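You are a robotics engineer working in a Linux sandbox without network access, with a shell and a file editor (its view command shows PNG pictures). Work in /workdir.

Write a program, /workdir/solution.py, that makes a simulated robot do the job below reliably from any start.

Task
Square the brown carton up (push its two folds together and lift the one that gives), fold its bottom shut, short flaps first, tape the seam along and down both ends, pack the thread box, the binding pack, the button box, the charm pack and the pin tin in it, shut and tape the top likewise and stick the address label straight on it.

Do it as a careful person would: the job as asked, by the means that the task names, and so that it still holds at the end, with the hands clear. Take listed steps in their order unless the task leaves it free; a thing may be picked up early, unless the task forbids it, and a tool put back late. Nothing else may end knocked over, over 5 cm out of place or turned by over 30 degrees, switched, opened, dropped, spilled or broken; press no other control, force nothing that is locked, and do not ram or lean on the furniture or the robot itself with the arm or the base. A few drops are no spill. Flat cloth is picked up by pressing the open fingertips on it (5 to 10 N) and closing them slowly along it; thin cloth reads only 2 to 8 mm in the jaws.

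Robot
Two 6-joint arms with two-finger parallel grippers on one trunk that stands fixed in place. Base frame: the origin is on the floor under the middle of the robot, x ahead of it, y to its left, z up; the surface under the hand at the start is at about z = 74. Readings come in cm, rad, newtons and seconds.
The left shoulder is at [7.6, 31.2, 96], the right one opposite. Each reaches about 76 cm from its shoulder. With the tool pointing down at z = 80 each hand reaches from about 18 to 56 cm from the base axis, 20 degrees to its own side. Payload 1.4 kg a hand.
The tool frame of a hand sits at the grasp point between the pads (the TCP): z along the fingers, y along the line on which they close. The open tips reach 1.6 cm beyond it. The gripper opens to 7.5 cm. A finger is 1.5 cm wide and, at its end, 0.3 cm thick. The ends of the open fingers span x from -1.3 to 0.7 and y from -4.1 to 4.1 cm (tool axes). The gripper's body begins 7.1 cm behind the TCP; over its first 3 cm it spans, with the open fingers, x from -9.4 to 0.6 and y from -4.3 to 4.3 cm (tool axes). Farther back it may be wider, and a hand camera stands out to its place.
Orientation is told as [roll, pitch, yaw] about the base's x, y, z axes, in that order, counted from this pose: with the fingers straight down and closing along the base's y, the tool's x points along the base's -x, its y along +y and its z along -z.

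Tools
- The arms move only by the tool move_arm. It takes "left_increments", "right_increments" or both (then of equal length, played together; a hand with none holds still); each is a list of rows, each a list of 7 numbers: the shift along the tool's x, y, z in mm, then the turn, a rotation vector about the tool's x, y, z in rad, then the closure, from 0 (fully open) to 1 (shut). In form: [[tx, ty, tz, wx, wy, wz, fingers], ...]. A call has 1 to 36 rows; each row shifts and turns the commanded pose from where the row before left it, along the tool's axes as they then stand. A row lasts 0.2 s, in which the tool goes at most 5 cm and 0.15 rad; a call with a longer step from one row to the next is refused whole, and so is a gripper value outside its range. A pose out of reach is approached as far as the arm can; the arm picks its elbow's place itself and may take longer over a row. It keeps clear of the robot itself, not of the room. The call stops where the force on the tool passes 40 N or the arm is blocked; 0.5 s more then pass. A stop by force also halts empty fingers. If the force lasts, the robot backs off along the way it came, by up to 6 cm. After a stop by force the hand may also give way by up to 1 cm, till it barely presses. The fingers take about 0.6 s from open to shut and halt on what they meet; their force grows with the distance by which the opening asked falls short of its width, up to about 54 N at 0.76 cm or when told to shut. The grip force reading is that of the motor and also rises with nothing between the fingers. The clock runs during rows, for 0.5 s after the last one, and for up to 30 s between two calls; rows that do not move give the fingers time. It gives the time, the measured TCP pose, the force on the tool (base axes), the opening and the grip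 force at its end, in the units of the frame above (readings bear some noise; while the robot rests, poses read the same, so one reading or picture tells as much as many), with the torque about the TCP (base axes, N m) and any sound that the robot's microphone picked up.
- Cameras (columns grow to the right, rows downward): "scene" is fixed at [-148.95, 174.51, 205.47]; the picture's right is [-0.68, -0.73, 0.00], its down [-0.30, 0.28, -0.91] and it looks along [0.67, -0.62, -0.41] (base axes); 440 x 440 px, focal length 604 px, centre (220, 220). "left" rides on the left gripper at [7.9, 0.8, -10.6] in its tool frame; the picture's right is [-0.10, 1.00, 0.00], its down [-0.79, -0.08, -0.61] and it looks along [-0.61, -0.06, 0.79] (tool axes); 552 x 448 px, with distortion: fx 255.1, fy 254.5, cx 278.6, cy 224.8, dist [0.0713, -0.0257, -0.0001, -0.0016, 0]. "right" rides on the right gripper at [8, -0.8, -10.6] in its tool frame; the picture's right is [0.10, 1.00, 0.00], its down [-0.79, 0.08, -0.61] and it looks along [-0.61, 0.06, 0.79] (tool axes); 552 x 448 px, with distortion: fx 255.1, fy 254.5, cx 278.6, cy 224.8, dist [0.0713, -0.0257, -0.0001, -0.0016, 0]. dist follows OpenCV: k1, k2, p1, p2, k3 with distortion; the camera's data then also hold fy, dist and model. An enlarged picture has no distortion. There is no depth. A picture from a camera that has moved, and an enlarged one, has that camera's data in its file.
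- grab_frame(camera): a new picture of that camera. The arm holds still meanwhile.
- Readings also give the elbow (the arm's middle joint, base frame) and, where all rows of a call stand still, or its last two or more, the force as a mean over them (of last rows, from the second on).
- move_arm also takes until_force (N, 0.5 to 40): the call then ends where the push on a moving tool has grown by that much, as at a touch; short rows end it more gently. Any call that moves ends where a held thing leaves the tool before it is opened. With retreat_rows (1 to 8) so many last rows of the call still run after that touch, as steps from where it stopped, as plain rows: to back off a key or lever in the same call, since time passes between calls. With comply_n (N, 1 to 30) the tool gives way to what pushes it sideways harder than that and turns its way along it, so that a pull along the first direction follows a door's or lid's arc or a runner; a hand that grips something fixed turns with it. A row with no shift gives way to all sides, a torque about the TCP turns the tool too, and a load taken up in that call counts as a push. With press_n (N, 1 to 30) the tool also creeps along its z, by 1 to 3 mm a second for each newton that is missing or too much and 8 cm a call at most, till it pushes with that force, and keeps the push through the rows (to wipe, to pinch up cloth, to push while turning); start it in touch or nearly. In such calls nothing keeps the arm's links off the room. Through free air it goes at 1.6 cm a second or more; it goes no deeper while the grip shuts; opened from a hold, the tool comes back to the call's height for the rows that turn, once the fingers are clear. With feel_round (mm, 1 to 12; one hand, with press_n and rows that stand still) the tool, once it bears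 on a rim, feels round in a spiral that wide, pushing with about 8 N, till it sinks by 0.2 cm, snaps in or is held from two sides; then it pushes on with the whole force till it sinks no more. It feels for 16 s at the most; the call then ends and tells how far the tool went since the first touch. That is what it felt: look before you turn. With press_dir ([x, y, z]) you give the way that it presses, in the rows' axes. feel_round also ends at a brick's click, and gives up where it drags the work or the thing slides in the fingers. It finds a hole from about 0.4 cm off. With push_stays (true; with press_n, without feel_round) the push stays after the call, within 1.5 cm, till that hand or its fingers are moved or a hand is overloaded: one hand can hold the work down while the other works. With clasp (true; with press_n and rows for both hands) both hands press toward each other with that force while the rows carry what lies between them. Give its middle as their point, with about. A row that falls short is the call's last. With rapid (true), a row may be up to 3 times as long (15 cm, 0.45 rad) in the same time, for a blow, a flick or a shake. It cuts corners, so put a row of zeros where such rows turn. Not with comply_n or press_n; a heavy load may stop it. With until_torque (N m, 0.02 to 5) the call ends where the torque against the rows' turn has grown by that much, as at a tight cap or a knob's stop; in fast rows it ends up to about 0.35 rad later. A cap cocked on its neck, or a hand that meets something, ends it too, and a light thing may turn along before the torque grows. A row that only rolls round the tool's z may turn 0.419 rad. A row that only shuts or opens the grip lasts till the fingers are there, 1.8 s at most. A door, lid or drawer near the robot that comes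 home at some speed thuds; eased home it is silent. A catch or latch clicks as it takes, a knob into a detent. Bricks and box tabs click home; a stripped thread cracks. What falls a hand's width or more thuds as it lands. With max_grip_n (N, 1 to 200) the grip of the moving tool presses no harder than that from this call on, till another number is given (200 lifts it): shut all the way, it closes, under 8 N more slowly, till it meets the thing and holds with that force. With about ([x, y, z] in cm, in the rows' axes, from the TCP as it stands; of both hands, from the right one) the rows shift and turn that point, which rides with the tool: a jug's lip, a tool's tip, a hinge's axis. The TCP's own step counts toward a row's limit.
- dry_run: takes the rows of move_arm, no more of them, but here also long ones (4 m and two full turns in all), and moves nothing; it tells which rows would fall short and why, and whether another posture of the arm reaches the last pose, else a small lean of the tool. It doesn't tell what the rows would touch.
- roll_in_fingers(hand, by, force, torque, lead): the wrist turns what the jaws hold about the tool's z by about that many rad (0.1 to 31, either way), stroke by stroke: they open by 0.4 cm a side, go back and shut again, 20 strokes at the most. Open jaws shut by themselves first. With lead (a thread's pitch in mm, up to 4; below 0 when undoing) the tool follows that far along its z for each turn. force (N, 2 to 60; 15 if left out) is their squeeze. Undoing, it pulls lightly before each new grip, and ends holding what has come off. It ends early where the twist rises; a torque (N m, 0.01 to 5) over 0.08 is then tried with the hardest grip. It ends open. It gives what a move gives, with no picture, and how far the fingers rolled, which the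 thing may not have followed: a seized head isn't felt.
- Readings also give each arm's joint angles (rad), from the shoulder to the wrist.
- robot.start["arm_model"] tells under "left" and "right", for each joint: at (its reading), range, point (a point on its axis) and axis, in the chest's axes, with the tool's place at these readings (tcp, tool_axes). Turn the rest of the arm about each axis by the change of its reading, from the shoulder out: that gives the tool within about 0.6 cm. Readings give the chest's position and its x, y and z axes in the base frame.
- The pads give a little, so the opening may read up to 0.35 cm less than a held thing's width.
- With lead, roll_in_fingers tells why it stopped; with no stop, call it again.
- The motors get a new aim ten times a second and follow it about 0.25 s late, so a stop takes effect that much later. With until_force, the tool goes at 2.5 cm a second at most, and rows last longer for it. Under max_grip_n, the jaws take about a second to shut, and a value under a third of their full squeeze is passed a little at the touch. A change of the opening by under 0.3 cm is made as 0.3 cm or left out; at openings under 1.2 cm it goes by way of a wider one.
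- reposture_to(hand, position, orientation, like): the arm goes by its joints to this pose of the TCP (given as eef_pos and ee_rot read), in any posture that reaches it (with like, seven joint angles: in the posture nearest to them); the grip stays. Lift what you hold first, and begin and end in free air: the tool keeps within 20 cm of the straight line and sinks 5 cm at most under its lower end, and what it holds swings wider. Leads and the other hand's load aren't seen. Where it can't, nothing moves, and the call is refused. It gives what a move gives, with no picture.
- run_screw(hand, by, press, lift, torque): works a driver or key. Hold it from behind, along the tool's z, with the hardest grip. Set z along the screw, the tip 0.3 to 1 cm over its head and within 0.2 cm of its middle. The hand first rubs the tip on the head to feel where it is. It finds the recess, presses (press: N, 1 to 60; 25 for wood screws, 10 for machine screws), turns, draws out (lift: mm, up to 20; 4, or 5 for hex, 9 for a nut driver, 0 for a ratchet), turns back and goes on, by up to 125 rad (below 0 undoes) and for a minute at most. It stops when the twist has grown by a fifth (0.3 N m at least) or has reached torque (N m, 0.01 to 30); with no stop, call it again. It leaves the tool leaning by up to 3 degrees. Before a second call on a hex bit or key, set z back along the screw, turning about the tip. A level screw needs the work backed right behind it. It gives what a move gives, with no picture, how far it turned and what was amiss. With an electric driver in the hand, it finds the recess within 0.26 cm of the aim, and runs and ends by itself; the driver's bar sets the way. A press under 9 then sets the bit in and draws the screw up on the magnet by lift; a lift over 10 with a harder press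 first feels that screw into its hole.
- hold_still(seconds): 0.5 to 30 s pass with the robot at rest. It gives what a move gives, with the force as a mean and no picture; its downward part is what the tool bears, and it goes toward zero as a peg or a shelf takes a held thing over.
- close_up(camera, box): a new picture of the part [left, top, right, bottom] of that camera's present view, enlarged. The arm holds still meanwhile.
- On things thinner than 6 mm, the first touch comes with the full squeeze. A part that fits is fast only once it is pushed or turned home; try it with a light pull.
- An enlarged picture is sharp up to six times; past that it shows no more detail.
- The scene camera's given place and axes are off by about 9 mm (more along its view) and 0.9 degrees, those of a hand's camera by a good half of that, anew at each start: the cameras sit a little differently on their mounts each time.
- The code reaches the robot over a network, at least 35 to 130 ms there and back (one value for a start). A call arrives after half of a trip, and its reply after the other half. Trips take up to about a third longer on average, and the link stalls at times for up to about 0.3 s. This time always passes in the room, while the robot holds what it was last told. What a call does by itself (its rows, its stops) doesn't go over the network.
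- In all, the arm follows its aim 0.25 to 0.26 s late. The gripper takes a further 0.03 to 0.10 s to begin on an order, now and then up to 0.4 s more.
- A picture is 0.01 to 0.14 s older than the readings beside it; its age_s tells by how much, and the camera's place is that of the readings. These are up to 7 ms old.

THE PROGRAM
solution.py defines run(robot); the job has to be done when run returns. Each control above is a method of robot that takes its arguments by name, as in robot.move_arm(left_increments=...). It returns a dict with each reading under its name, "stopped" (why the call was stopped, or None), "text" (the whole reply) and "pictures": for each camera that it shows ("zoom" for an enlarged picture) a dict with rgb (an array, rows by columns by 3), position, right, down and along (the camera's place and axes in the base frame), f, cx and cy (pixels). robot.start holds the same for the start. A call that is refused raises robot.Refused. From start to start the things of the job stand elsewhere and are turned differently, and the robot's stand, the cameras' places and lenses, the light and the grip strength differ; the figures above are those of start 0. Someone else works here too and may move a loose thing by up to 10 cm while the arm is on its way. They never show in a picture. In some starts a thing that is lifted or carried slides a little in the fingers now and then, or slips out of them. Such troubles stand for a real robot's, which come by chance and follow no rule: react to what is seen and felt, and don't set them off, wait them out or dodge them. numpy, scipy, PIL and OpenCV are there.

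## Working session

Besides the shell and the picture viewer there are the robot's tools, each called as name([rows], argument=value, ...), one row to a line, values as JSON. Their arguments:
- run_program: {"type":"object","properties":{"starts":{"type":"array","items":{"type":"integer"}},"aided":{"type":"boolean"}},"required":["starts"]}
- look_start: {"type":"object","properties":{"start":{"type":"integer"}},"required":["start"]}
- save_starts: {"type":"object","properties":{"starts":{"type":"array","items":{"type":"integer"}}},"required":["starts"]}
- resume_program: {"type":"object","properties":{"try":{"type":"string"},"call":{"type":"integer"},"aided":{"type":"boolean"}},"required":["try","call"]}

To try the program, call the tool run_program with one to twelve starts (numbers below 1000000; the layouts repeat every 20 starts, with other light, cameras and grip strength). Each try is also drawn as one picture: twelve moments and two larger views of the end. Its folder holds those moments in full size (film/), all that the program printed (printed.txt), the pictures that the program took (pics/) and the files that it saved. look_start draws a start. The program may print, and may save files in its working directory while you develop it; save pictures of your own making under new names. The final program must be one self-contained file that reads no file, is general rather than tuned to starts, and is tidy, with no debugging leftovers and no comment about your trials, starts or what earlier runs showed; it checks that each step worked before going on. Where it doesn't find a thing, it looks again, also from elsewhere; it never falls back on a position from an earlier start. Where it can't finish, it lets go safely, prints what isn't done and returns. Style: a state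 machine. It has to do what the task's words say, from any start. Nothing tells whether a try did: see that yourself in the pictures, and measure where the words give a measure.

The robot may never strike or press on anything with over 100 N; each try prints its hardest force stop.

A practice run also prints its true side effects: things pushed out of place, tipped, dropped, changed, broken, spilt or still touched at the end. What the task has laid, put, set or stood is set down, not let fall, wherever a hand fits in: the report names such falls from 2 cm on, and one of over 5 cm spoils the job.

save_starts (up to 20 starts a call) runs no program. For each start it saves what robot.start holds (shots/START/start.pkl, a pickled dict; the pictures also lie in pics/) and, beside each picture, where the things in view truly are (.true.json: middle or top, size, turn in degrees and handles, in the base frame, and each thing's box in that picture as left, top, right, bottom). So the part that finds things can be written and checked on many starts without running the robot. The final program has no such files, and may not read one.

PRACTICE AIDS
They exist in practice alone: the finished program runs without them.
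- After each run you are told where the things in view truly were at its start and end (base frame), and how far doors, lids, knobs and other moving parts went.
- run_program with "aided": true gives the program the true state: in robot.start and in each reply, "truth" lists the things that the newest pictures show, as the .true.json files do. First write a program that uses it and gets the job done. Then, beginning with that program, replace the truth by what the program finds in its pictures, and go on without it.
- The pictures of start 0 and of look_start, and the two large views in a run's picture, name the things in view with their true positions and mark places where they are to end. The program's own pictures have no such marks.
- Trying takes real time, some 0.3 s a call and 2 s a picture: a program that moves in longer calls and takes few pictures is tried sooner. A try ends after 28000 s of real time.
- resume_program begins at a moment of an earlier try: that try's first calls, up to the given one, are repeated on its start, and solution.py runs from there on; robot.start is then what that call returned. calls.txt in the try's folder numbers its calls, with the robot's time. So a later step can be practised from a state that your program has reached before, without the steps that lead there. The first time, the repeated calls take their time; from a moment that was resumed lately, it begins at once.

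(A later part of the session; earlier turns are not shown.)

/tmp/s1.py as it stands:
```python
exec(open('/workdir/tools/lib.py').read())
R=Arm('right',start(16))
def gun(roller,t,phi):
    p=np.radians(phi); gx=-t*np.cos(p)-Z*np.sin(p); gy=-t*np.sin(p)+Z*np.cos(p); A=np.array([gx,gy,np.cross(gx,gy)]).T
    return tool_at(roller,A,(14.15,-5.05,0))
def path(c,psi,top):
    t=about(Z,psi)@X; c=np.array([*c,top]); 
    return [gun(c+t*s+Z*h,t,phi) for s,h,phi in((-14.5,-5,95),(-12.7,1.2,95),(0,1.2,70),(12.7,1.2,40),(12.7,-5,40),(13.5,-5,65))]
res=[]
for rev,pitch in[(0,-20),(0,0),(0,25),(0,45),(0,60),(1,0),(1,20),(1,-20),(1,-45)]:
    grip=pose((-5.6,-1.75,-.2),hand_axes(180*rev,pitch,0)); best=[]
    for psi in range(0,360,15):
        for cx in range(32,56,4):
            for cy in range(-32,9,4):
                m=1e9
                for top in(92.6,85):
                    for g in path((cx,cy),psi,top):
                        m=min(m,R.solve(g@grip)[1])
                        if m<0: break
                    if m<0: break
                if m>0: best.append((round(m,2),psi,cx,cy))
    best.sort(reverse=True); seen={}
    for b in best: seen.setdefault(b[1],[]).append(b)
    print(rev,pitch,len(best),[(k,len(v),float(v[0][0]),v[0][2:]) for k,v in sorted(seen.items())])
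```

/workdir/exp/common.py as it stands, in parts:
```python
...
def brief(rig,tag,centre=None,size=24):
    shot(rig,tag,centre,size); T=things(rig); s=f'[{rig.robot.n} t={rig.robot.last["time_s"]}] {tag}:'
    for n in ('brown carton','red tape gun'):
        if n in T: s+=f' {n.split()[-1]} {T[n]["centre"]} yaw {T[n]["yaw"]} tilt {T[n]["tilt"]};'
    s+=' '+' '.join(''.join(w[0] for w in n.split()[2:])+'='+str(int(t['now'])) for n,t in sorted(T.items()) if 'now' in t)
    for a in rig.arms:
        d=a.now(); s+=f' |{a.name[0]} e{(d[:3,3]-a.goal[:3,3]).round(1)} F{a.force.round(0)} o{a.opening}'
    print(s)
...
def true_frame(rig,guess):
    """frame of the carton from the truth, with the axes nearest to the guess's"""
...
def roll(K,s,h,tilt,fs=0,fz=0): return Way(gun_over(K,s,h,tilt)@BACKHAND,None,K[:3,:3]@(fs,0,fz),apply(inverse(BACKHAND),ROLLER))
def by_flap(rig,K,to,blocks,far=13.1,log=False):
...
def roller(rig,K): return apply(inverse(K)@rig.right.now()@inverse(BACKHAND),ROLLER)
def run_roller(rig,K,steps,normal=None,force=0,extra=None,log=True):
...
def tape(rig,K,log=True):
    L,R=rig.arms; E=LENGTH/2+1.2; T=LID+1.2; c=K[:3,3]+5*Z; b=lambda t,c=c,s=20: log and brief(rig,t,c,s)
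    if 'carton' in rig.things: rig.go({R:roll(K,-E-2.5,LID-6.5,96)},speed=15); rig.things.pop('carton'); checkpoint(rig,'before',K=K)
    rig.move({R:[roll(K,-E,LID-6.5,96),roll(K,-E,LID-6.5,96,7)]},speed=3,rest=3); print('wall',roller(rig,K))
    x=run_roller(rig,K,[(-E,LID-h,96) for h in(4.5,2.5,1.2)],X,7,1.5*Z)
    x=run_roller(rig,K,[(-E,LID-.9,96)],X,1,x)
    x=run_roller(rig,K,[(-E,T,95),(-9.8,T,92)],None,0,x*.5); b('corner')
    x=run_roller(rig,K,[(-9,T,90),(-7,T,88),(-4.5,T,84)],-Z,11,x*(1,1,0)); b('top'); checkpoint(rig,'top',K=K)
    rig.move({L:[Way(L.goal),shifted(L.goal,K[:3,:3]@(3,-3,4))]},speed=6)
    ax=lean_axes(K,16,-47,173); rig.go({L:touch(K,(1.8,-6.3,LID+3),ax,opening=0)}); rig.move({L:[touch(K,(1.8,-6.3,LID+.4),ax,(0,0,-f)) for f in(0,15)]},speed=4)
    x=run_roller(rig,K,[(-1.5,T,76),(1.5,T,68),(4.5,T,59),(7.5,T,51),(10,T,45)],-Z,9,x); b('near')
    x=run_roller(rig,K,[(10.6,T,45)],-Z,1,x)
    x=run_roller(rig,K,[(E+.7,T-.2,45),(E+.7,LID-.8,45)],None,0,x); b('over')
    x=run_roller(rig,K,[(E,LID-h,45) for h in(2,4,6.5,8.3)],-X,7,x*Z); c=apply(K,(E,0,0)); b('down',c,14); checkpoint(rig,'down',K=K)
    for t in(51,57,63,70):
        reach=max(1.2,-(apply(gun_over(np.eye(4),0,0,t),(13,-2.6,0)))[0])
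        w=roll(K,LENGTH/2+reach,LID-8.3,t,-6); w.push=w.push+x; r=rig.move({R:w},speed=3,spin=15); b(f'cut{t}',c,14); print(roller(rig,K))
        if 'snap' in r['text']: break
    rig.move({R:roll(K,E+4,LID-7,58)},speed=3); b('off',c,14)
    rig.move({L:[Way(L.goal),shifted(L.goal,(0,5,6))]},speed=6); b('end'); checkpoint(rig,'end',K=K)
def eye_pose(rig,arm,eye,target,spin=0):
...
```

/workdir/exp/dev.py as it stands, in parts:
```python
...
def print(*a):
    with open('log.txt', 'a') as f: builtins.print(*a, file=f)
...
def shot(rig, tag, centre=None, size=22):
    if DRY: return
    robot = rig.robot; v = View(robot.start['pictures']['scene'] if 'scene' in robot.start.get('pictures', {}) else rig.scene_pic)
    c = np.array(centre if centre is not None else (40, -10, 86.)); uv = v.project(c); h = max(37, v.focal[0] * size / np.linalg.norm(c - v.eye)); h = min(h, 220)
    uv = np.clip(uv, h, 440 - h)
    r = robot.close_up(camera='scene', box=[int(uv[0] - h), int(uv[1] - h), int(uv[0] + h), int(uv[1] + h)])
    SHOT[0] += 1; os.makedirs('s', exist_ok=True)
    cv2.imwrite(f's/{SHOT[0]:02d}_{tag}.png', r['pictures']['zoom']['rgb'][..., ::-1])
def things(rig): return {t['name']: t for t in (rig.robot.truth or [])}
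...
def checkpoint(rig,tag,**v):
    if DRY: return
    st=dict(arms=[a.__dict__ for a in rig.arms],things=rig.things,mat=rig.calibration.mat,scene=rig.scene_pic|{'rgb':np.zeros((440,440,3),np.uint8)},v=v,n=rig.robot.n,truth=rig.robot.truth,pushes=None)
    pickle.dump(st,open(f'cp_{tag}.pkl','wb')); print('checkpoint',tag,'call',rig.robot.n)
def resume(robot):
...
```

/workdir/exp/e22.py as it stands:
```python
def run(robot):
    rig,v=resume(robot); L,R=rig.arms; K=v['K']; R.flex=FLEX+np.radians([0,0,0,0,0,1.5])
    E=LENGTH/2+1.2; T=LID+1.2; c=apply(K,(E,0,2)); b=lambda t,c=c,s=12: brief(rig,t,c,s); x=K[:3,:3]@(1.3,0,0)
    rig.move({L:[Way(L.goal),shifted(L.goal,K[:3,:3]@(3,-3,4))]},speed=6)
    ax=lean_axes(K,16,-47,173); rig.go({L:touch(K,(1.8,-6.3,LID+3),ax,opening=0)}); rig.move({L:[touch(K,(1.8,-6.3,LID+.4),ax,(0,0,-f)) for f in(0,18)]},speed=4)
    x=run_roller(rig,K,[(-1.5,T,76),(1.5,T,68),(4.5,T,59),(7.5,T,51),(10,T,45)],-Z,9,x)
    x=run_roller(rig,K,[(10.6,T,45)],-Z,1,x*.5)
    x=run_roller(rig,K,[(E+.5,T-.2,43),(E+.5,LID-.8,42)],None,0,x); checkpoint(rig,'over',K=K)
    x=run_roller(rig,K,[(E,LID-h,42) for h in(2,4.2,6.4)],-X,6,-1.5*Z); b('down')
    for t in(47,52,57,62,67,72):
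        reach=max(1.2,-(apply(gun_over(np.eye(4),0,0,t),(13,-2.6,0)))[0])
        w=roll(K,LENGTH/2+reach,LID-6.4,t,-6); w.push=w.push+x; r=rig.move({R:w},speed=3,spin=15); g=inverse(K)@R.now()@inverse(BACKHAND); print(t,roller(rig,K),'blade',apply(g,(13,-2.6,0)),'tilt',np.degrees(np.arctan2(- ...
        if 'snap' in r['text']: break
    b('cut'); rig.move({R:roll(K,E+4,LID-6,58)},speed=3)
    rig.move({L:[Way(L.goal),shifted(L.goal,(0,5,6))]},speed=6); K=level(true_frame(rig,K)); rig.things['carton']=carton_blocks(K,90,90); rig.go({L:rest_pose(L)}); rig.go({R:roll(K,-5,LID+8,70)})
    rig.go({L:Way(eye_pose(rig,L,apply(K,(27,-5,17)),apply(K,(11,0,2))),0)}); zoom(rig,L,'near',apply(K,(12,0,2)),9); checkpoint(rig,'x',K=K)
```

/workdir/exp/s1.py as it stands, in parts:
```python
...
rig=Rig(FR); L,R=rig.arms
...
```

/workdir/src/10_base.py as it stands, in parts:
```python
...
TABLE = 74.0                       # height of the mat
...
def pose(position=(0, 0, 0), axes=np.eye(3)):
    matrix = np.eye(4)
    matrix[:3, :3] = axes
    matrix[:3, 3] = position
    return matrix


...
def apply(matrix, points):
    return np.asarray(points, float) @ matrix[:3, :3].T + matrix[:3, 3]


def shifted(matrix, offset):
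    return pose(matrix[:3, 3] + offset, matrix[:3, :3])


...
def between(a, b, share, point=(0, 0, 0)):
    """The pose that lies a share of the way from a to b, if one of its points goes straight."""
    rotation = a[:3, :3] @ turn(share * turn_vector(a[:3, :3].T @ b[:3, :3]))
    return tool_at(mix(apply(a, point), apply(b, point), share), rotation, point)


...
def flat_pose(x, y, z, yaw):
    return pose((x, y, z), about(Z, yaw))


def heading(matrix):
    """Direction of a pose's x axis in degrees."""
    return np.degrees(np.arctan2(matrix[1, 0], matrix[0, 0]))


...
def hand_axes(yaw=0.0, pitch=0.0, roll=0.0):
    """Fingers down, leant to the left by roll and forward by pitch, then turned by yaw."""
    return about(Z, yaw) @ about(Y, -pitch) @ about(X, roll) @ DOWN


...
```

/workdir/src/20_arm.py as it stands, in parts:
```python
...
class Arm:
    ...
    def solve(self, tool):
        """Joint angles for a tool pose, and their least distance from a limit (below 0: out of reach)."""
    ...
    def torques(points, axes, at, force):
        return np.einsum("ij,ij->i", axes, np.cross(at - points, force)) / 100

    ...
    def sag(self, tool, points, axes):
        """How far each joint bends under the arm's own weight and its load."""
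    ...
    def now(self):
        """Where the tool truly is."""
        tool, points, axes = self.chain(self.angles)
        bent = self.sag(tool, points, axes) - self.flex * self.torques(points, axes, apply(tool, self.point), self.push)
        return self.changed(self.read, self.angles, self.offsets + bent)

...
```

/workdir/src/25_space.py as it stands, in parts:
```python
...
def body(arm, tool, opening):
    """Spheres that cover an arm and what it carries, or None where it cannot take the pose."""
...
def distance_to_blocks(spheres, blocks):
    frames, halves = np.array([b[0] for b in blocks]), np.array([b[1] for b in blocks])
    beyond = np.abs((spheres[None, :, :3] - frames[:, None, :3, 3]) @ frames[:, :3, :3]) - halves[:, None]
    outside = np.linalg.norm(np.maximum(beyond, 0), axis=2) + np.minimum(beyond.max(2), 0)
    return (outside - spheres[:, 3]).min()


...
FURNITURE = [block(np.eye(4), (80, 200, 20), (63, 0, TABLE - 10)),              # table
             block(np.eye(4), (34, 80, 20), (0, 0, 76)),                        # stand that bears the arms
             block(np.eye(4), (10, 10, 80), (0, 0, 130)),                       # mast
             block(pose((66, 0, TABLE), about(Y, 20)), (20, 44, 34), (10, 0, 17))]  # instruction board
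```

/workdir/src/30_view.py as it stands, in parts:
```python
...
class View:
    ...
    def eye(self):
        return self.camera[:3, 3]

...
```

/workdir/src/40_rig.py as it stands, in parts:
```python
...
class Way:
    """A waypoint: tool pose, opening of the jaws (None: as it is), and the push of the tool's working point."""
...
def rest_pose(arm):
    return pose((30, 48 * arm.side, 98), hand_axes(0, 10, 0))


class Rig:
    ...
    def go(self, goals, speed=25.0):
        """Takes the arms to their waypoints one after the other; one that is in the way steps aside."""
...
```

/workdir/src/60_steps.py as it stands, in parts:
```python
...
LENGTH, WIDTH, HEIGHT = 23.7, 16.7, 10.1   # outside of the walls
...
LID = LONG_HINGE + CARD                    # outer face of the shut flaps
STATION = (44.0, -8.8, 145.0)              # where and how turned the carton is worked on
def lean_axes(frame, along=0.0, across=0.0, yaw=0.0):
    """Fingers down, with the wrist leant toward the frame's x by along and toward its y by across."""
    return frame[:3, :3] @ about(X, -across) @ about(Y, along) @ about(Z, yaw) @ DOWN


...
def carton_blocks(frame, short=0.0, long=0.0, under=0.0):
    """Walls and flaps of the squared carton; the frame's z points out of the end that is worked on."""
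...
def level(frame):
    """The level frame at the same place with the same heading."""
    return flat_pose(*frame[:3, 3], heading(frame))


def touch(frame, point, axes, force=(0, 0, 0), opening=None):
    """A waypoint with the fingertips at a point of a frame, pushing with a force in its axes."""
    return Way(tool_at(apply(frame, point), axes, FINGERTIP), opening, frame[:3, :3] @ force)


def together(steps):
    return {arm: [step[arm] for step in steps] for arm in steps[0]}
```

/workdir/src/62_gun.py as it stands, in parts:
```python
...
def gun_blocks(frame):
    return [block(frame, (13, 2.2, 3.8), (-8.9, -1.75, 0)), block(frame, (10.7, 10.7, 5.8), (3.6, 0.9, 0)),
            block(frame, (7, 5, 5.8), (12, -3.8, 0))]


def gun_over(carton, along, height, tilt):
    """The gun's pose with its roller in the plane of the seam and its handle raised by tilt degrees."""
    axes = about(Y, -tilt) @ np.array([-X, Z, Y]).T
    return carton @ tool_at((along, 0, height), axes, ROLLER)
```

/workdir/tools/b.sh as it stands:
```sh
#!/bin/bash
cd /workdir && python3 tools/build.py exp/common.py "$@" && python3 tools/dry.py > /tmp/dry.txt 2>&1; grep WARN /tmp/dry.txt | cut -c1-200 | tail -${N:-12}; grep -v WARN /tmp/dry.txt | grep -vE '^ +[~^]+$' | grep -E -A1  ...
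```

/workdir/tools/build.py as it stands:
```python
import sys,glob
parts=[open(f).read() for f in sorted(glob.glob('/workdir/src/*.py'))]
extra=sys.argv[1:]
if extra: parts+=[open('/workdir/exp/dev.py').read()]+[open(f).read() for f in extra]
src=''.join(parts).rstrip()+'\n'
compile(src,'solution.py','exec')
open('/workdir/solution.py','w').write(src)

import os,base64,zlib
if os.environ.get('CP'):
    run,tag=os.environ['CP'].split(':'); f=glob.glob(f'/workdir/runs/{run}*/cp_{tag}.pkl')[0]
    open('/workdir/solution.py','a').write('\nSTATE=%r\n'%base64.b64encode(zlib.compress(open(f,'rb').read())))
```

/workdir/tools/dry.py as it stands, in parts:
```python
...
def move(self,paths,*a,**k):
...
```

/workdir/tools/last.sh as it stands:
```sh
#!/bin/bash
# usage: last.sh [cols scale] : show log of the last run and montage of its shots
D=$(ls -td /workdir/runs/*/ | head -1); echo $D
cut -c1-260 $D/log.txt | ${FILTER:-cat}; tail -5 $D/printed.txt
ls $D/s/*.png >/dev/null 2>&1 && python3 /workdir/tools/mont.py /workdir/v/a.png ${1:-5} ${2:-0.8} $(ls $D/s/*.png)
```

```bash
cd /workdir; ls runs | tail -5; ls runs/040*/ runs/040*/film shots/16 shots/16/pics; cat tools/mont.py; cat tools/clear.py
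```

```text
037_start16
038_start16
039_start16
040_start16
041_start16
runs/040_start16/:
calls.txt
cp_taped.pkl
film
film.png
h
k
log.txt
pics
printed.txt
solution.py

runs/040_start16/film:
00_212s.png
01_224s.png
02_237s.png
03_237s.png
04_252s.png
05_265s.png
06_281s.png
07_299s.png
08_319s.png
09_319s.png
10_338s.png
11_342s.png

shots/16:
pics
start.pkl

shots/16/pics:
000_left.json
000_left.png
000_left.true.json
000_right.json
000_right.png
000_right.true.json
000_scene.json
000_scene.png
000_scene.true.json
import sys
from PIL import Image
def mont(files,out,cols,scale=1.0,crop=None,label=True):
    from PIL import ImageDraw
    ims=[]
    for f in files:
        im=Image.open(f).convert('RGB') if isinstance(f,str) else f
        if crop: im=im.crop(crop)
        im=im.resize((int(im.width*scale),int(im.height*scale)),Image.LANCZOS)
        if label and isinstance(f,str):
            d=ImageDraw.Draw(im); t='/'.join(f.split('/')[-3:]); d.rectangle([0,0,6*len(t)+4,11],fill=(0,0,0)); d.text((2,0),t,fill=(255,255,0))
        ims.append(im)
    w=max(i.width for i in ims);h=max(i.height for i in ims)
    rows=(len(ims)+cols-1)//cols
    M=Image.new('RGB',(w*cols,h*rows))
    for k,i in enumerate(ims): M.paste(i,((k%cols)*w,(k//cols)*h))
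    M.save(out)
if __name__=='__main__':
    out=sys.argv[1];cols=int(sys.argv[2]);scale=float(sys.argv[3])
    fs=sys.argv[4:];crop=None
    if ',' in fs[0]: crop=tuple(int(x) for x in fs[0].split(','));fs=fs[1:]
    mont(fs,out,cols,scale,crop)
exec(open('/workdir/tools/lib.py').read())
_S=start(16); L,R=Arm('left',_S),Arm('right',_S)
def seg(a,b,r,n): return np.c_[np.linspace(a,b,n),np.full(n,r)]
def hand_spheres(side,opening,tips=False):
    S=[]
    for sg in(-1,1):
        o=opening/2
        for f in ([0.0,0.15] if tips else [])+[0.3,0.5,0.75,1.0]:
            z=1.6-8.7*f; th=0.3+1.6*f
            for x in np.linspace(0.6,-1.3-7.0*f,2+int(3*f)): S.append((x-np.sign(x)*.15,sg*(o+th-.3),z,.3))
    for x in(-8,-4.4,-.8):
        for y in(-3,0,3): S.append((x,y,-8.5,1.45))
    S=np.array(S)
    return np.vstack([S,seg((-4.4,0,-12),(-4.4,0,-17),3.3,3),seg((-1,0,-13),(8,.8*side,-10.6),.6,4),[(8,.8*side,-10.6,1.8)]])
def spheres(arm,tool,opening=0,tips=False):
    q,m=arm.solve(tool); _,P,A=arm.chain(q); H=hand_spheres(arm.side,opening,tips); H=np.c_[apply(tool,H[:,:3]),H[:,3]]
    yaw=apply(tool,-WRIST_TO_TCP); dip=q[1]+q[2]+q[3]; az=-arm.side*q[0]; e=np.array([np.cos(az),np.sin(az),0]); d=e*np.sin(dip)+Z*np.cos(dip); n=-e*np.cos(dip)+Z*np.sin(dip)
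    sh=arm.base+2*e; el=sh+UPPER_ARM*(e*np.sin(q[1])+Z*np.cos(q[1])); wp=yaw-WRIST*d
    return np.vstack([H,seg(yaw+4*n,yaw+6.5*n,3.2,2),seg(wp,wp+4*n+3*d,3.4,2),seg(el,wp,3.6,8),seg(sh,el,4,7)]),m
GUN=np.vstack([seg((-14.3,-1.75,.7),(-3,-1.75,.7),1.2,7),seg((-14.3,-1.75,-.7),(-3,-1.75,-.7),1.2,7)]+[[(3.6+4.4*np.cos(a),.9+4.4*np.sin(a),z,1) for a in np.arange(0,6.28,.5)] for z in(-1.9,1.9)]+[seg((-4,-2.7,-2.6),(11,-4.6,-2.6),.4,8),seg((14.15,-5.05,-1.7),(14.15,-5.05,1.7),1.2,3),seg((13,-2.6,-2.5),(13,-2.6,2.5),.05,3)])
def gun_spheres(g): return np.c_[apply(g,GUN[:,:3]),GUN[:,3]]
def box(c,size,A=np.eye(3)): return (pose(c,A),np.array(size)/2)
def flap(K,out,up,angle,hinge_h,half,length):
    a=np.radians(angle); d=up*np.cos(a)-out*np.sin(a); h=out*half+up*hinge_h; t=np.cross(out,up)
    return (K@pose(h+4*d,np.array([d,t,np.cross(d,t)]).T),np.array([4,length/2,.175]))
def carton(K,short=(0,0),long=(0,0),under=0):
    B=[(K@pose(s*11.675*X),np.array([.175,8.35,5.05])) for s in(-1,1)]+[(K@pose(s*8.175*Y),np.array([11.85,.175,5.05])) for s in(-1,1)]
    B+=[flap(K,s*X,Z,a,4.7,11.675,15.6) for s,a in zip((-1,1),short) if a is not None]+[flap(K,s*Y,Z,a,5.1,8.175,22.8) for s,a in zip((-1,1),long) if a is not None]
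    return B+[flap(K,s*X,-Z,under,4.7,11.675,15.6) for s in(-1,1)]+[flap(K,s*Y,-Z,under,5.1,8.175,22.8) for s in(-1,1)]
ROOM={'table':box((63,0,64),(80,200,20)),'plate':box((2,0,87.5),(26,76,9)),'pole':box((0,0,130),(10,10,80)),'feeder':box((62.5,-31,77.75),(14,14,7.5)),'board':box((76,0,90),(20,44,32)),'items':box((47,20.5,75.9),(24,24,3.8))}
def dist(S,boxes):
    best=1e9
    for T,h in boxes:
        d=np.abs((S[:,:3]-T[:3,3])@T[:3,:3])-h; v=np.linalg.norm(np.maximum(d,0),axis=1)+np.minimum(d.max(1),0)-S[:,3]; best=min(best,v.min())
    return best
def apart(A,B): return (np.linalg.norm(A[:,None,:3]-B[None,:,:3],axis=2)-A[:,None,3]-B[None,:,3]).min()
def room(S,skip=()): return dist(S[:-7],[b for k,b in ROOM.items() if k not in skip])
def search(score,lo,hi,n=400,rounds=4,seed=0):
    rng=np.random.default_rng(seed); lo,hi=np.array(lo,float),np.array(hi,float); P=rng.uniform(lo,hi,(n,len(lo))); V=np.array([score(p) for p in P])
    for k in range(rounds):
        top=P[np.argsort(-V)[:8]]; Q=np.clip(top[rng.integers(0,8,n//4)]+rng.normal(size=(n//4,len(lo)))*(hi-lo)*.08/(k+1),lo,hi); P=np.vstack([P,Q]); V=np.r_[V,[score(p) for p in Q]]
    return V.max(),P[V.argmax()]
def gun_at(roller,t,phi):
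    p=np.radians(phi); gx=-t*np.cos(p)-Z*np.sin(p); gy=-t*np.sin(p)+Z*np.cos(p)
    return tool_at(roller,np.array([gx,gy,np.cross(gx,gy)]).T,(14.15,-5.05,0))
TIPP=(-.3,0,1.6)
```

View /workdir/start0/pics/000_scene.png

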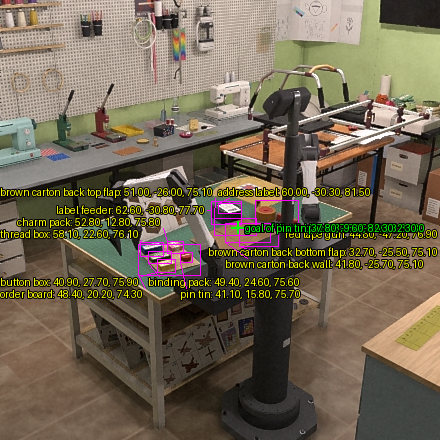

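```bash
cd /workdir
cat > exp/s15.py <<'E'
exec(open('/workdir/exp/s1.py').read())
rig.things['gun']=gun_blocks(flat_pose(38,-55,76.9,40))
ROOMB=FURNITURE+[b for v in rig.things.values() for b in v]
def clasp(fr,across,along=34,yaw=-90,clear=0): return {arm:touch(fr,(arm.side*(11.85+clear),0,0),lean_axes(fr,along*arm.side,across,yaw),opening=0) for arm in rig.arms}
def val(fr,across,**k):
    w=clasp(fr,across,**k); o=[];S=[]
    for a in rig.arms:
        m=a.solve(w[a].tool)[1]; s=body(a,w[a].tool,0); S.append(s)
        o.append(min(m*10,9 if s is None else distance_to_blocks(s,ROOMB)))
    return o
for name,fr in (('station',flat_pose(44,-8.8,87.1,145)@pose((0,5,.8))),('station0',flat_pose(44,-8.8,87.1,145)@pose((0,0,.8))),('125',flat_pose(40,-9,92,125)),('105',flat_pose(38,-9,94,105)),('90 35',flat_pose(35,-8.5,94,90)),('90 38',flat_pose(38,-8.5,94,90)),('90 41 low',flat_pose(41,-8.5,87.4,90)),('90 y-4',flat_pose(37,-4,94,90))):
    print(name)
    for i,n in enumerate('LR'): print('  ',n,' '.join(f'{a}:{val(fr,a)[i]:.1f}' for a in range(-30,75,10)))
E
python3 exp/s15.py
```

```text
station
   L -30:0.7 -20:1.3 -10:1.8 0:2.1 10:2.3 20:2.4 30:2.4 40:2.2 50:0.2 60:-0.7 70:-0.6
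   R -30:-47.5 -20:-40.6 -10:-33.3 0:-25.9 10:-18.6 20:-11.7 30:-5.2 40:-1.6 50:-0.1 60:0.5 70:-0.2
station0
   L -30:2.1 -20:2.6 -10:3.0 0:3.3 10:3.6 20:3.7 30:3.8 40:3.8 50:2.4 60:2.2 70:2.5
   R -30:-62.7 -20:-54.8 -10:-46.5 0:-38.0 10:-29.6 20:-21.4 30:-13.7 40:-6.7 50:-0.5 60:1.4 70:1.3
125
   L -30:7.0 -20:7.2 -10:7.3 0:7.5 10:7.8 20:8.1 30:8.3 40:6.4 50:4.2 60:2.2 70:0.8
   R -30:-32.1 -20:-24.7 -10:-16.6 0:-8.0 10:-2.1 20:1.1 30:3.4 40:5.7 50:5.5 60:4.4 70:3.2
105
   L -30:4.6 -20:6.1 -10:7.5 0:8.9 10:10.2 20:9.6 30:8.5 40:7.4 50:6.3 60:5.1 70:3.9
   R -30:-5.8 -20:-4.4 -10:-1.6 0:0.8 10:3.0 20:5.2 30:7.4 40:7.6 50:7.0 60:6.3 70:4.8
90 35
   L -30:0.9 -20:3.0 -10:5.0 0:6.9 10:8.8 20:10.4 30:8.9 40:7.4 50:6.0 60:4.6 70:3.3
   R -30:-1.4 -20:0.4 -10:2.1 0:4.0 10:5.8 20:7.7 30:8.0 40:6.3 50:4.7 60:3.0 70:1.4
90 38
   L -30:-0.5 -20:2.0 -10:4.2 0:6.3 10:8.4 20:10.4 30:9.9 40:8.3 50:6.8 60:5.4 70:4.1
   R -30:-2.4 -20:-0.4 -10:1.6 0:3.6 10:5.7 20:7.7 30:9.0 40:7.2 50:5.5 60:3.8 70:2.2
90 41 low
   L -30:0.0 -20:3.0 -10:5.6 0:7.9 10:10.2 20:11.2 30:9.4 40:7.8 50:6.4 60:5.1 70:4.1
   R -30:-1.6 -20:0.9 -10:3.2 0:5.5 10:7.8 20:9.4 30:8.4 40:6.6 50:4.9 60:3.3 70:2.0
90 y-4
   L -30:-0.4 -20:1.8 -10:3.9 0:6.0 10:8.0 20:10.1 30:8.9 40:7.3 50:5.7 60:4.2 70:2.8
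   R -30:-1.4 -20:0.6 -10:2.7 0:4.7 10:6.7 20:8.7 30:8.4 40:6.8 50:5.1 60:3.5 70:1.9
```

```bash
cd /workdir; sed -i 's/def clasp(fr,across,along=34/def clasp(fr,across,along=20/' exp/s15.py; python3 exp/s15.py
```

```text
station
   L -30:2.1 -20:2.2 -10:2.2 0:2.1 10:1.8 20:1.5 30:0.9 40:0.2 50:-0.9 60:-2.4 70:-4.5
   R -30:-39.0 -20:-30.9 -10:-22.4 0:-13.9 10:-5.4 20:0.4 30:2.8 40:4.8 50:6.2 60:4.7 70:3.1
station0
   L -30:3.6 -20:3.6 -10:3.5 0:3.3 10:3.1 20:2.8 30:2.3 40:1.7 50:0.7 60:-0.7 70:-2.9
   R -30:-54.4 -20:-45.2 -10:-35.6 0:-25.9 10:-16.1 20:-6.6 30:1.8 40:4.7 50:6.4 60:5.0 70:3.5
125
   L -30:6.2 -20:6.8 -10:7.3 0:7.5 10:7.3 20:7.1 30:7.0 40:6.8 50:5.3 60:3.1 70:1.4
   R -30:-29.5 -20:-20.9 -10:-11.6 0:-2.2 10:1.1 20:3.8 30:6.4 40:8.8 50:7.7 60:6.7 70:5.7
105
   L -30:1.1 -20:2.8 -10:4.4 0:5.8 10:7.2 20:8.5 30:9.9 40:9.6 50:7.6 60:5.4 70:3.7
   R -30:-7.5 -20:-4.4 -10:-1.1 0:1.4 10:3.8 20:6.1 30:8.5 40:9.2 50:7.2 60:5.3 70:3.5
90 35
   L -30:-1.9 -20:0.5 -10:2.7 0:4.7 10:6.6 20:8.5 30:10.4 40:8.8 50:7.3 60:5.8 70:4.3
   R -30:-2.0 -20:-0.1 -10:1.8 0:3.7 10:5.6 20:7.5 30:8.2 40:6.4 50:4.7 60:2.9 70:1.2
90 38
   L -30:-3.5 -20:-0.9 -10:1.8 0:4.1 10:6.2 20:8.3 30:10.4 40:9.6 50:8.0 60:6.4 70:4.9
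   R -30:-3.2 -20:-0.9 -10:1.2 0:3.3 10:5.4 20:7.5 30:9.1 40:7.3 50:5.4 60:3.6 70:1.9
90 41 low
   L -30:-5.8 -20:0.1 -10:3.2 0:5.7 10:8.1 20:10.4 30:10.7 40:8.9 50:7.3 60:5.9 70:4.7
   R -30:-2.5 -20:0.4 -10:2.8 0:5.2 10:7.6 20:10.0 30:8.3 40:6.4 50:4.6 60:2.9 70:1.4
90 y-4
   L -30:-2.7 -20:-0.1 -10:2.1 0:4.3 10:6.3 20:8.4 30:10.1 40:8.3 50:6.7 60:5.0 70:3.5
   R -30:-2.5 -20:-0.3 -10:1.8 0:3.9 10:5.9 20:8.0 30:9.0 40:7.2 50:5.4 60:3.7 70:2.0
```

```bash
cd /workdir; python3 - <<'E'
s=open('src/20_arm.py').read()
s=s.replace("bent = self.sag(tool, points, axes) - self.flex * self.torques(points, axes, apply(tool, self.point), self.push)",
"pushing = self.torques(points, axes, apply(tool, self.point), self.push)\n        bent = self.sag(tool, points, axes) - self.flex * pushing / 2")
open('src/20_arm.py','w').write(s)
s=open('exp/common.py').read()
a=s.index("    x=run_roller(rig,K,[(-1.5,T,76)"); b=s.index("    rig.move({L:[Way(L.goal),shifted(L.goal,(0,5,6))]},speed=6); b('end')")
s=s[:a]+'''    x=run_roller(rig,K,[(-1.5,T,76),(1.5,T,68),(4.5,T,59),(7.5,T,51),(10,T,45)],-Z,9,K[:3,:3]@(1.3,0,0)); b('near')
    x=run_roller(rig,K,[(10.6,T,45)],-Z,1,x*.5)
    x=run_roller(rig,K,[(E+.5,T-.2,43),(E+.5,LID-.8,42)],None,0,x); c=apply(K,(E,0,0))
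    x=run_roller(rig,K,[(E,LID-h,42) for h in(2,4.2,6.4)],-X,6,-1.5*Z); b('down',c,14)
    for t in(47,52,57,62,67,72):
        reach=max(1.2,-(apply(gun_over(np.eye(4),0,0,t),(13,-2.6,0)))[0])
        w=roll(K,LENGTH/2+reach,LID-6.4,t,-6); w.push=w.push+x; r=rig.move({R:w},speed=3,spin=15); print(t,roller(rig,K))
        if 'snap' in r['text']: break
    rig.move({R:roll(K,E+4,LID-6,58)},speed=3); b('off',c,14)
'''+s[b:]
s=s.replace("(0,0,-f)) for f in(0,15)]","(0,0,-f)) for f in(0,18)]")
s+='''
def tumble(rig,K,log=True,f=8):
    L,R=rig.arms; a=K@pose((0,5,.8)); b=flat_pose(41.5,-8.5,TABLE+13.35,90); foot=13.9
    def at(fr,f,al,ar,clear=0): return {arm:touch(fr,(arm.side*(11.85+clear),0,0),lean_axes(fr,along*arm.side,across,-90),(-arm.side*f,0,0),0) for arm,along,across in((L,30,al),(R,22,ar))}
    def arc(t):
        h=13.35; t=np.radians(t); return b@pose((0,h*np.sin(t)+foot*(1-np.cos(t)),h*(np.cos(t)-1)+foot*np.sin(t)+.2))
    rig.things['carton']=carton_blocks(K,90,90); rig.go(at(a,0,30,42,2.5)); rig.things.pop('carton')
    rig.move(together([at(a,0,30,42),at(a,f,30,42)]),speed=5); c=b[:3,3]
    if log: brief(rig,'clasp',c,28)
    over=arc(22); over[2,3]=94.5; mid=between(a,over,.5); mid[2,3]=94.3
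    rig.move(together([at(shifted(a,3*Z),f,30,42),at(mid,f,25,30)]),speed=7,spin=20,rest=2)
    if log: brief(rig,'mid',c,28)
    rig.move(together([at(over,f,10,10),at(over,f,-12,-12)]),speed=7,spin=20,rest=2)
    if log: brief(rig,'hang',c,28)
    rig.move(together([at(arc(t),g,s,s) for t,g,s in((25,f,-12),(12,f,-12),(0,f*.8,-10))]),speed=4)
    if log: brief(rig,'landed',c,28)
    rig.move(together([at(b,0,-10,-10),at(b,0,-5,-5,2.5)]),speed=4)
    shot(rig,'laid',c,28)
    return true_frame(rig,pose((40.7,-8.5,82.35),np.array([Y,-Z,-X]).T))
'''
open('exp/common.py','w').write(s)
E
cat > exp/e23.py <<'E'
def run(robot):
    rig,v=resume(robot); L,R=rig.arms; K=v['K']
    K=tumble(rig,K); print(K); B=carton_blocks(K,0,0,90); rig.things['carton']=B; rig.go({R:rest_pose(R)}); checkpoint(rig,'lying',K=K)
    K=level(by_flap(rig,K,flat_pose(*STATION[:2],79.45,STATION[2]),B,5.45,True)); brief(rig,'up',K[:3,3],28); print(K[:3,3],heading(K)); checkpoint(rig,'open',K=K)
E
CP=040:taped tools/b.sh exp/e23.py
```

```text
dry ok, t=64
```

resume_program(try="040_start16", call=165, aided=true)

```text
start 16: the program crashed; ended at 349 s after 14 calls; force stops 0; side effects: none; picture: runs/042_start16/film.png
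truly, at the start (base frame, cm): brown carton middle [39.5, -8.5, 74.2], turned -90.0 degrees; thread box middle [56.0, 25.0, 76.1], turned -90.0 degrees; brown carton inside top [35.0, -8.5, 82.3], turned -90.0 degrees; binding pack middle [47.0, 25.0, 75.6], turned -90.0 degrees; button box middle [38.0, 26.0, 75.9], turned -90.0 degrees; charm pack middle [53.0, 14.3, 75.8], turned -90.0 degrees; pin tin middle [41.0, 14.5, 75.7], turned -90.0 degrees; address label middle [59.9, -31.0, 81.5], turned -90.0 degrees; brown carton front bottom flap middle [30.4, -8.5, 74.2], turned to 0.0 degrees (shut 90.0, open 0.0); brown carton left bottom flap middle [30.8, -5.0, 74.8], turned to 0.0 degrees (shut 90.0, open 0.0); brown carton left wall middle [39.5, -5.0, 74.8], turned to 2.0 degrees (shut 90.0, open 0.0); brown carton back bottom flap middle [30.4, -24.5, 75.1], turned to 0.0 degrees (shut 90.0, open 0.0); order board middle [47.0, 20.5, 74.3], turned -90.0 degrees; brown carton back wall middle [39.5, -24.5, 75.1], turned to 178.0 degrees (shut 90.0, open 0.0); brown carton right bottom flap middle [30.8, -28.0, 74.5], turned to -0.0 degrees (shut 90.0, open 0.0); brown carton right wall middle [39.5, -28.0, 74.5], turned to 2.0 degrees (shut 90.0, open 0.0)
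truly, at the end (base frame, cm): brown carton middle [39.8, -8.7, 90.5], turned -90.0 degrees; address label middle [59.9, -31.0, 81.5], turned -90.0 degrees; brown carton left wall middle [39.8, 2.8, 82.3], turned to 88.6 degrees (shut 90.0, open 0.0); brown carton right wall middle [39.7, -20.5, 82.4], turned to 88.6 degrees (shut 90.0, open 0.0); brown carton left bottom flap middle [44.5, -1.3, 82.4], turned to 89.9 degrees (shut 90.0, open 0.0); brown carton left top flap middle [31.1, 2.9, 82.3], turned to -0.0 degrees (shut 90.0, open 0.0); brown carton right top flap middle [31.0, -20.5, 82.4], turned to -0.0 degrees (shut 90.0, open 0.0); brown carton front bottom flap middle [44.8, -8.7, 86.5], turned to 90.2 degrees (shut 90.0, open 0.0); brown carton front top flap middle [30.7, -8.6, 90.5], turned to 0.5 degrees (shut 90.0, open 0.0); brown carton back bottom flap middle [44.8, -9.1, 78.2], turned to 90.2 degrees (shut 90.0, open 0.0); brown carton back wall middle [39.8, -9.0, 74.2], turned to 91.4 degrees (shut 90.0, open 0.0); brown carton back top flap middle [30.7, -9.0, 74.3], turned to 1.2 degrees (shut 90.0, open 0.0); label feeder middle [62.5, -31.0, 77.7], turned -90.0 degrees; red tape gun middle [37.9, -54.9, 76.9], turned 40.0 degrees; carton leaflet middle [78.0, 0.0, 87.3], turned -90.0 degrees; block frame middle [44.5, 6.5, 46.5], turned -90.0 degrees
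truly, parts that move: brown carton front bottom flap turns from 90 (shut) to 0 (open) degrees: 0 at the start, 0 to 90.2 on the way, 90.2 at the end; brown carton left bottom flap turns from 90 (shut) to 0 (open) degrees: 0 at the start, 0 to 90 on the way, 89.9 at the end; brown carton left wall turns from 90 (shut) to 0 (open) degrees: 2 at the start, 2 to 88.6 on the way, 88.6 at the end; brown carton back bottom flap turns from 90 (shut) to 0 (open) degrees: 0 at the start, 0 to 90.3 on the way, 90.2 at the end; brown carton back wall turns from 90 (shut) to 0 (open) degrees: 178 at the start, 91.4 to 178 on the way, 91.4 at the end; brown carton right bottom flap turns from 90 (shut) to 0 (open) degrees: -0 at the start, -0 to 90 on the way, 90 at the end; brown carton right wall turns from 90 (shut) to 0 (open) degrees: 2 at the start, 2 to 88.6 on the way, 88.6 at the end; brown carton back top flap turns from 90 (shut) to 0 (open) degrees: 1.8 at the start, 1.2 to 1.8 on the way, 1.2 at the end
Traceback (most recent call last):
  File "solution.py", line 1068, in run
    K=tumble(rig,K); print(K); B=carton_blocks(K,0,0,90); rig.things['carton']=B; rig.go({R:rest_pose(R)}); checkpoint(rig,'lying',K=K)
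  File "solution.py", line 1065, in tumble
    return true_frame(rig,pose((40.7,-8.5,82.35),np.array([Y,-Z,-X]).T))
  File "solution.py", line 883, in true_frame
    T=things(rig); c=np.array(T['brown carton']['centre']); u=about(Z,T['brown carton']['yaw'])@X; v=np.array(T['brown carton inside']['top'])-c
                                                                                                              ~^^^^^^^^^^^^^^^^^^^^^^^
KeyError: 'brown carton inside'
```

```bash
cd /workdir; tools/last.sh 4 0.8
```

```text
/workdir/runs/042_start16/
[171 t=335.1] clasp: carton [39.2, -15.4, 87.2] yaw -35.0 tilt 90; bbf=90 btf=1 bw=91 fbf=90 ftf=0 lbf=90 ltf=0 lw=88 rbf=90 rtf=0 rw=88 |l e[ 0.1 -0.1  0.2] F[-6.  0.  1.] o0.0 |r e[-0.2 -0.1 -0.2] F[ 8. -4. -0.] o0.0
[173 t=338.6] mid: carton [36.0, -12.1, 95.1] yaw -61.0 tilt 137; bbf=90 btf=1 bw=91 fbf=90 ftf=0 lbf=90 ltf=0 lw=88 rtf=0 rw=88 |l e[-0.3 -0.2 -0.3] F[-2.  5.  0.] o0.0 |r e[ 0.   0.2 -0.3] F[ 6. -7. -0.] o0.0
[175 t=342.8] hang: carton [34.5, -8.8, 96.5] yaw -90.0 tilt 178; gun [37.9, -54.9, 76.9] yaw 40.0 tilt 0; bbf=90 btf=1 bw=91 fbf=90 ftf=0 lbf=89 ltf=0 lw=88 rtf=0 rw=88 |l e[-0.2 -0.1 -0.2] F[-0.  7. -1.] o0.0 |r e[ 0.1  0.2 -0.1] F[-2. -7. -1.] o0.0
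[177 t=346.7] landed: carton [39.8, -8.6, 90.5] yaw -90.0 tilt 180; gun [37.9, -54.9, 76.9] yaw 40.0 tilt 0; bbf=90 btf=1 bw=91 fbf=90 ftf=0 lbf=89 ltf=0 lw=88 rtf=0 rw=88 |l e[-0.6 -0.   0.5] F[-5.  7.  3.] o0.0 |r e[-0.4  0.2  0.8] F[-4. -6.  2.] o0.0
    return true_frame(rig,pose((40.7,-8.5,82.35),np.array([Y,-Z,-X]).T))
  File "solution.py", line 883, in true_frame
    T=things(rig); c=np.array(T['brown carton']['centre']); u=about(Z,T['brown carton']['yaw'])@X; v=np.array(T['brown carton inside']['top'])-c
                                                                                                              ~^^^^^^^^^^^^^^^^^^^^^^^
KeyError: 'brown carton inside'
```

View /workdir/v/a.png

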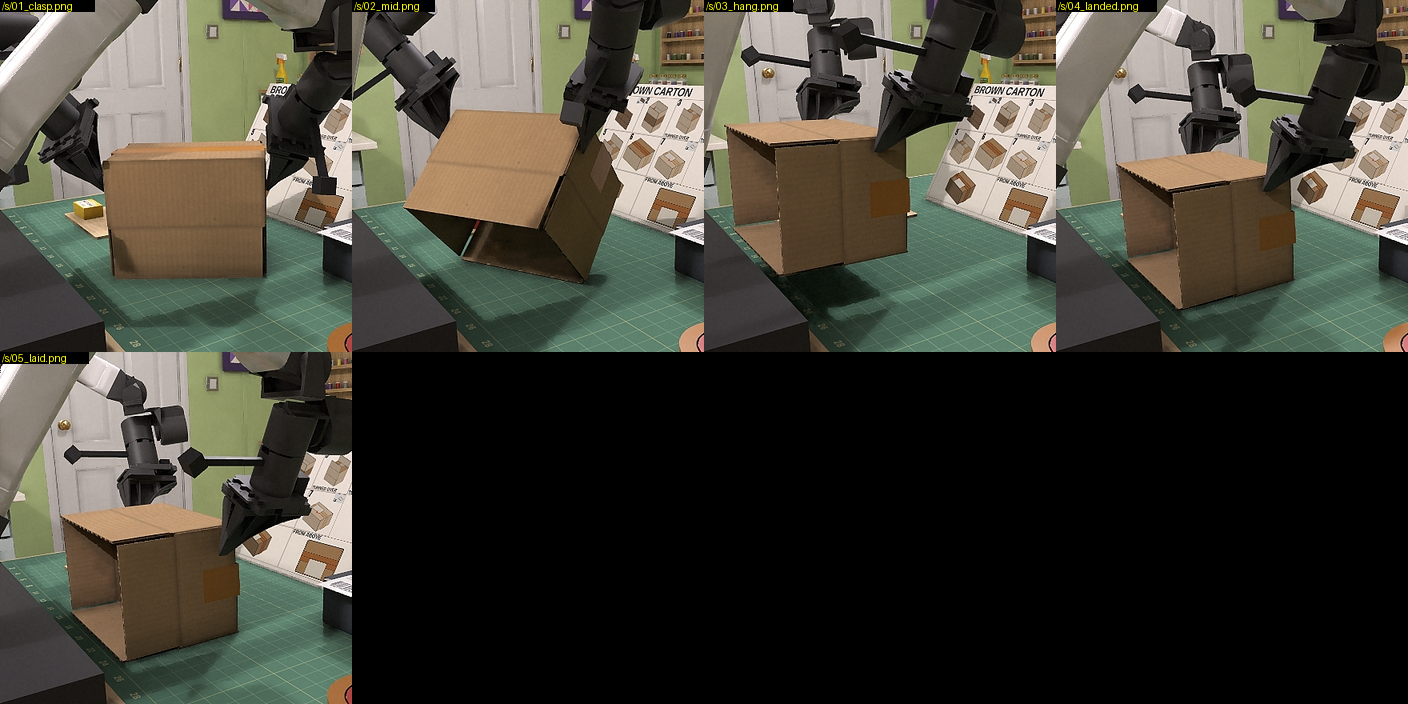

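```bash
cd /workdir
cat > exp/s16.py <<'E'
exec(open('/workdir/exp/s1.py').read())
rig.things.pop('items'); ROOMB=FURNITURE[1:]+[b for v in rig.things.values() for b in v]
def place(K,B,s,y,flip,pitch,roll,yaw=0,op=6.2,z=76.6):
    A=K[:3,:3]@hand_axes(180*(1-flip)+yaw,pitch,roll); return pose((*apply(K,(s,y,0))[:2],z),A)
def val(K,B,T,op=6.2):
    m=L.solve(T)[1]; S=body(L,T,op)
    if S is None: return -2+m*5
    return min(m*10,distance_to_blocks(S,B),distance_to_blocks(S,ROOMB))
for P in ((33,-5.3,90),(36,-5.3,90),(35,-7,60),(36,-7.2,45),(36,-7,120),(36,-6,145),(36.5,-1.8,180),(38,-5,165)):
  K=flat_pose(P[0],P[1],79.45,P[2]); B=carton_blocks(K,0,0,90); B=[b for b in B if b[0][2,3]>76]
  for flip in(0,1):
    out=[]
    for y in(3.3,-3.3):
        row=[]
        for s in(-5,-3.5,-2,0,2,3.5,5,6):
            best=max((val(K,B,place(K,B,s,y,flip,p,r)),p,r) for p in range(-30,31,5) for r in(-6,0,6) if abs(p*(1-2*flip)+s*5)<16)
            row.append('%4.1f(%d,%d)'%best)
        out.append(' '.join(row))
    if max(float(o[:4]) for o in out+[out[0][out[0].rfind(' ')-0:]] if o[:4].strip() and '(' not in o[:4])>-2: print(P,flip); [print('    ',o) for o in out]
E
python3 exp/s16.py
```

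```text
(33, -5.3, 90) 0
      0.5(25,-6)  0.5(15,-6)  0.5(20,-6)  0.3(5,-6) -0.3(0,-6) -0.7(-10,-6) -0.5(-15,-6) -0.6(-20,-6)
      0.5(30,6)  0.5(30,6)  0.5(20,6) -0.0(10,6) -0.5(0,6) -0.6(-10,6) -0.6(-15,6) -0.6(-20,6)
(36, -5.3, 90) 0
      0.5(25,-6)  0.5(15,-6)  0.5(20,-6)  0.4(5,-6) -0.3(0,-6) -0.6(-10,-6) -0.3(-15,-6) -0.4(-20,-6)
      0.5(30,6)  0.5(30,6)  0.5(20,6) -0.0(10,6) -0.7(0,6) -0.8(-10,6) -0.8(-15,6) -0.8(-20,6)
(35, -7, 60) 0
      0.5(30,-6)  0.5(30,-6)  0.5(20,-6)  0.5(0,-6)  0.5(-5,-6)  0.3(-15,-6)  0.5(-20,-6)  0.4(-25,-6)
     -0.4(25,6) -0.4(20,6) -0.5(20,6) -0.8(15,6) -1.4(5,6) -2.3(-5,0) -2.3(-10,0) -2.3(-15,0)
(35, -7, 60) 1
      0.1(-20,6)  0.2(-10,6)  0.2(-5,6)  0.3(5,6)  0.5(20,6)  0.4(20,6)  0.5(25,6)  0.3(30,6)
     -2.3(-10,0) -2.1(-5,-6) -1.8(5,-6) -1.8(5,-6) -1.7(10,-6) -1.7(10,-6) -1.7(10,-6) -1.7(15,-6)
(36, -7.2, 45) 0
      0.1(20,-6)  0.1(10,-6)  0.1(5,-6)  0.1(-5,-6)  0.1(-15,-6)  0.2(-20,-6)  0.2(-25,-6)  0.2(-30,-6)
     -1.0(20,6) -1.0(15,6) -1.1(15,6) -1.1(15,6) -1.5(5,6) -1.9(-25,0) -2.0(-30,0) -2.4(-25,0)
(36, -7.2, 45) 1
     -0.1(-30,6) -0.1(-25,6) -0.1(-20,6) -0.1(10,6) -0.0(20,6)  0.0(30,6) -0.0(30,6) -0.0(30,6)
     -2.3(-15,6) -2.3(-15,6) -1.6(5,-6) -1.5(10,-6) -1.4(15,-6) -1.4(15,-6) -1.3(15,-6) -1.4(20,-6)
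(36, -7, 120) 0
      0.5(30,-6)  0.5(30,-6)  0.5(20,-6)  0.0(10,-6) -0.4(0,0) -0.8(-5,6) -1.3(-10,6) -1.3(-15,6)
      0.5(25,6)  0.5(25,6)  0.5(20,6) -0.0(10,6) -0.3(0,6) -0.8(-5,6) -1.3(-10,6) -1.3(-15,6)
(36, -6, 145) 0
      0.5(30,-6)  0.5(30,-6)  0.5(20,-6)  0.0(10,-6) -0.3(0,-6) -0.8(-5,0) -1.3(-15,0) -1.3(-15,0)
      0.5(25,6)  0.5(20,6)  0.5(15,6) -0.0(10,6) -0.3(0,0) -0.8(-5,6) -1.3(-10,6) -1.3(-15,6)
(36.5, -1.8, 180) 0
      0.5(30,-6)  0.5(20,-6)  0.5(20,-6) -0.2(10,-6) -1.1(0,-6) -1.3(-10,-6) -1.1(-20,-6) -1.2(-20,-6)
      0.5(30,6)  0.5(30,6)  0.5(20,6)  0.5(5,6) -0.3(0,6) -0.2(-10,6) -0.3(-15,6) -0.2(-20,6)
(38, -5, 165) 0
      0.5(25,-6)  0.5(25,-6)  0.5(15,-6)  0.3(5,-6) -0.3(0,-6) -0.9(-5,-6) -0.7(-15,-6) -1.3(-15,-6)
      0.5(25,6)  0.5(25,6)  0.5(20,6)  0.1(5,6) -0.3(0,0) -0.8(-5,6) -0.7(-15,6) -0.8(-20,6)
```

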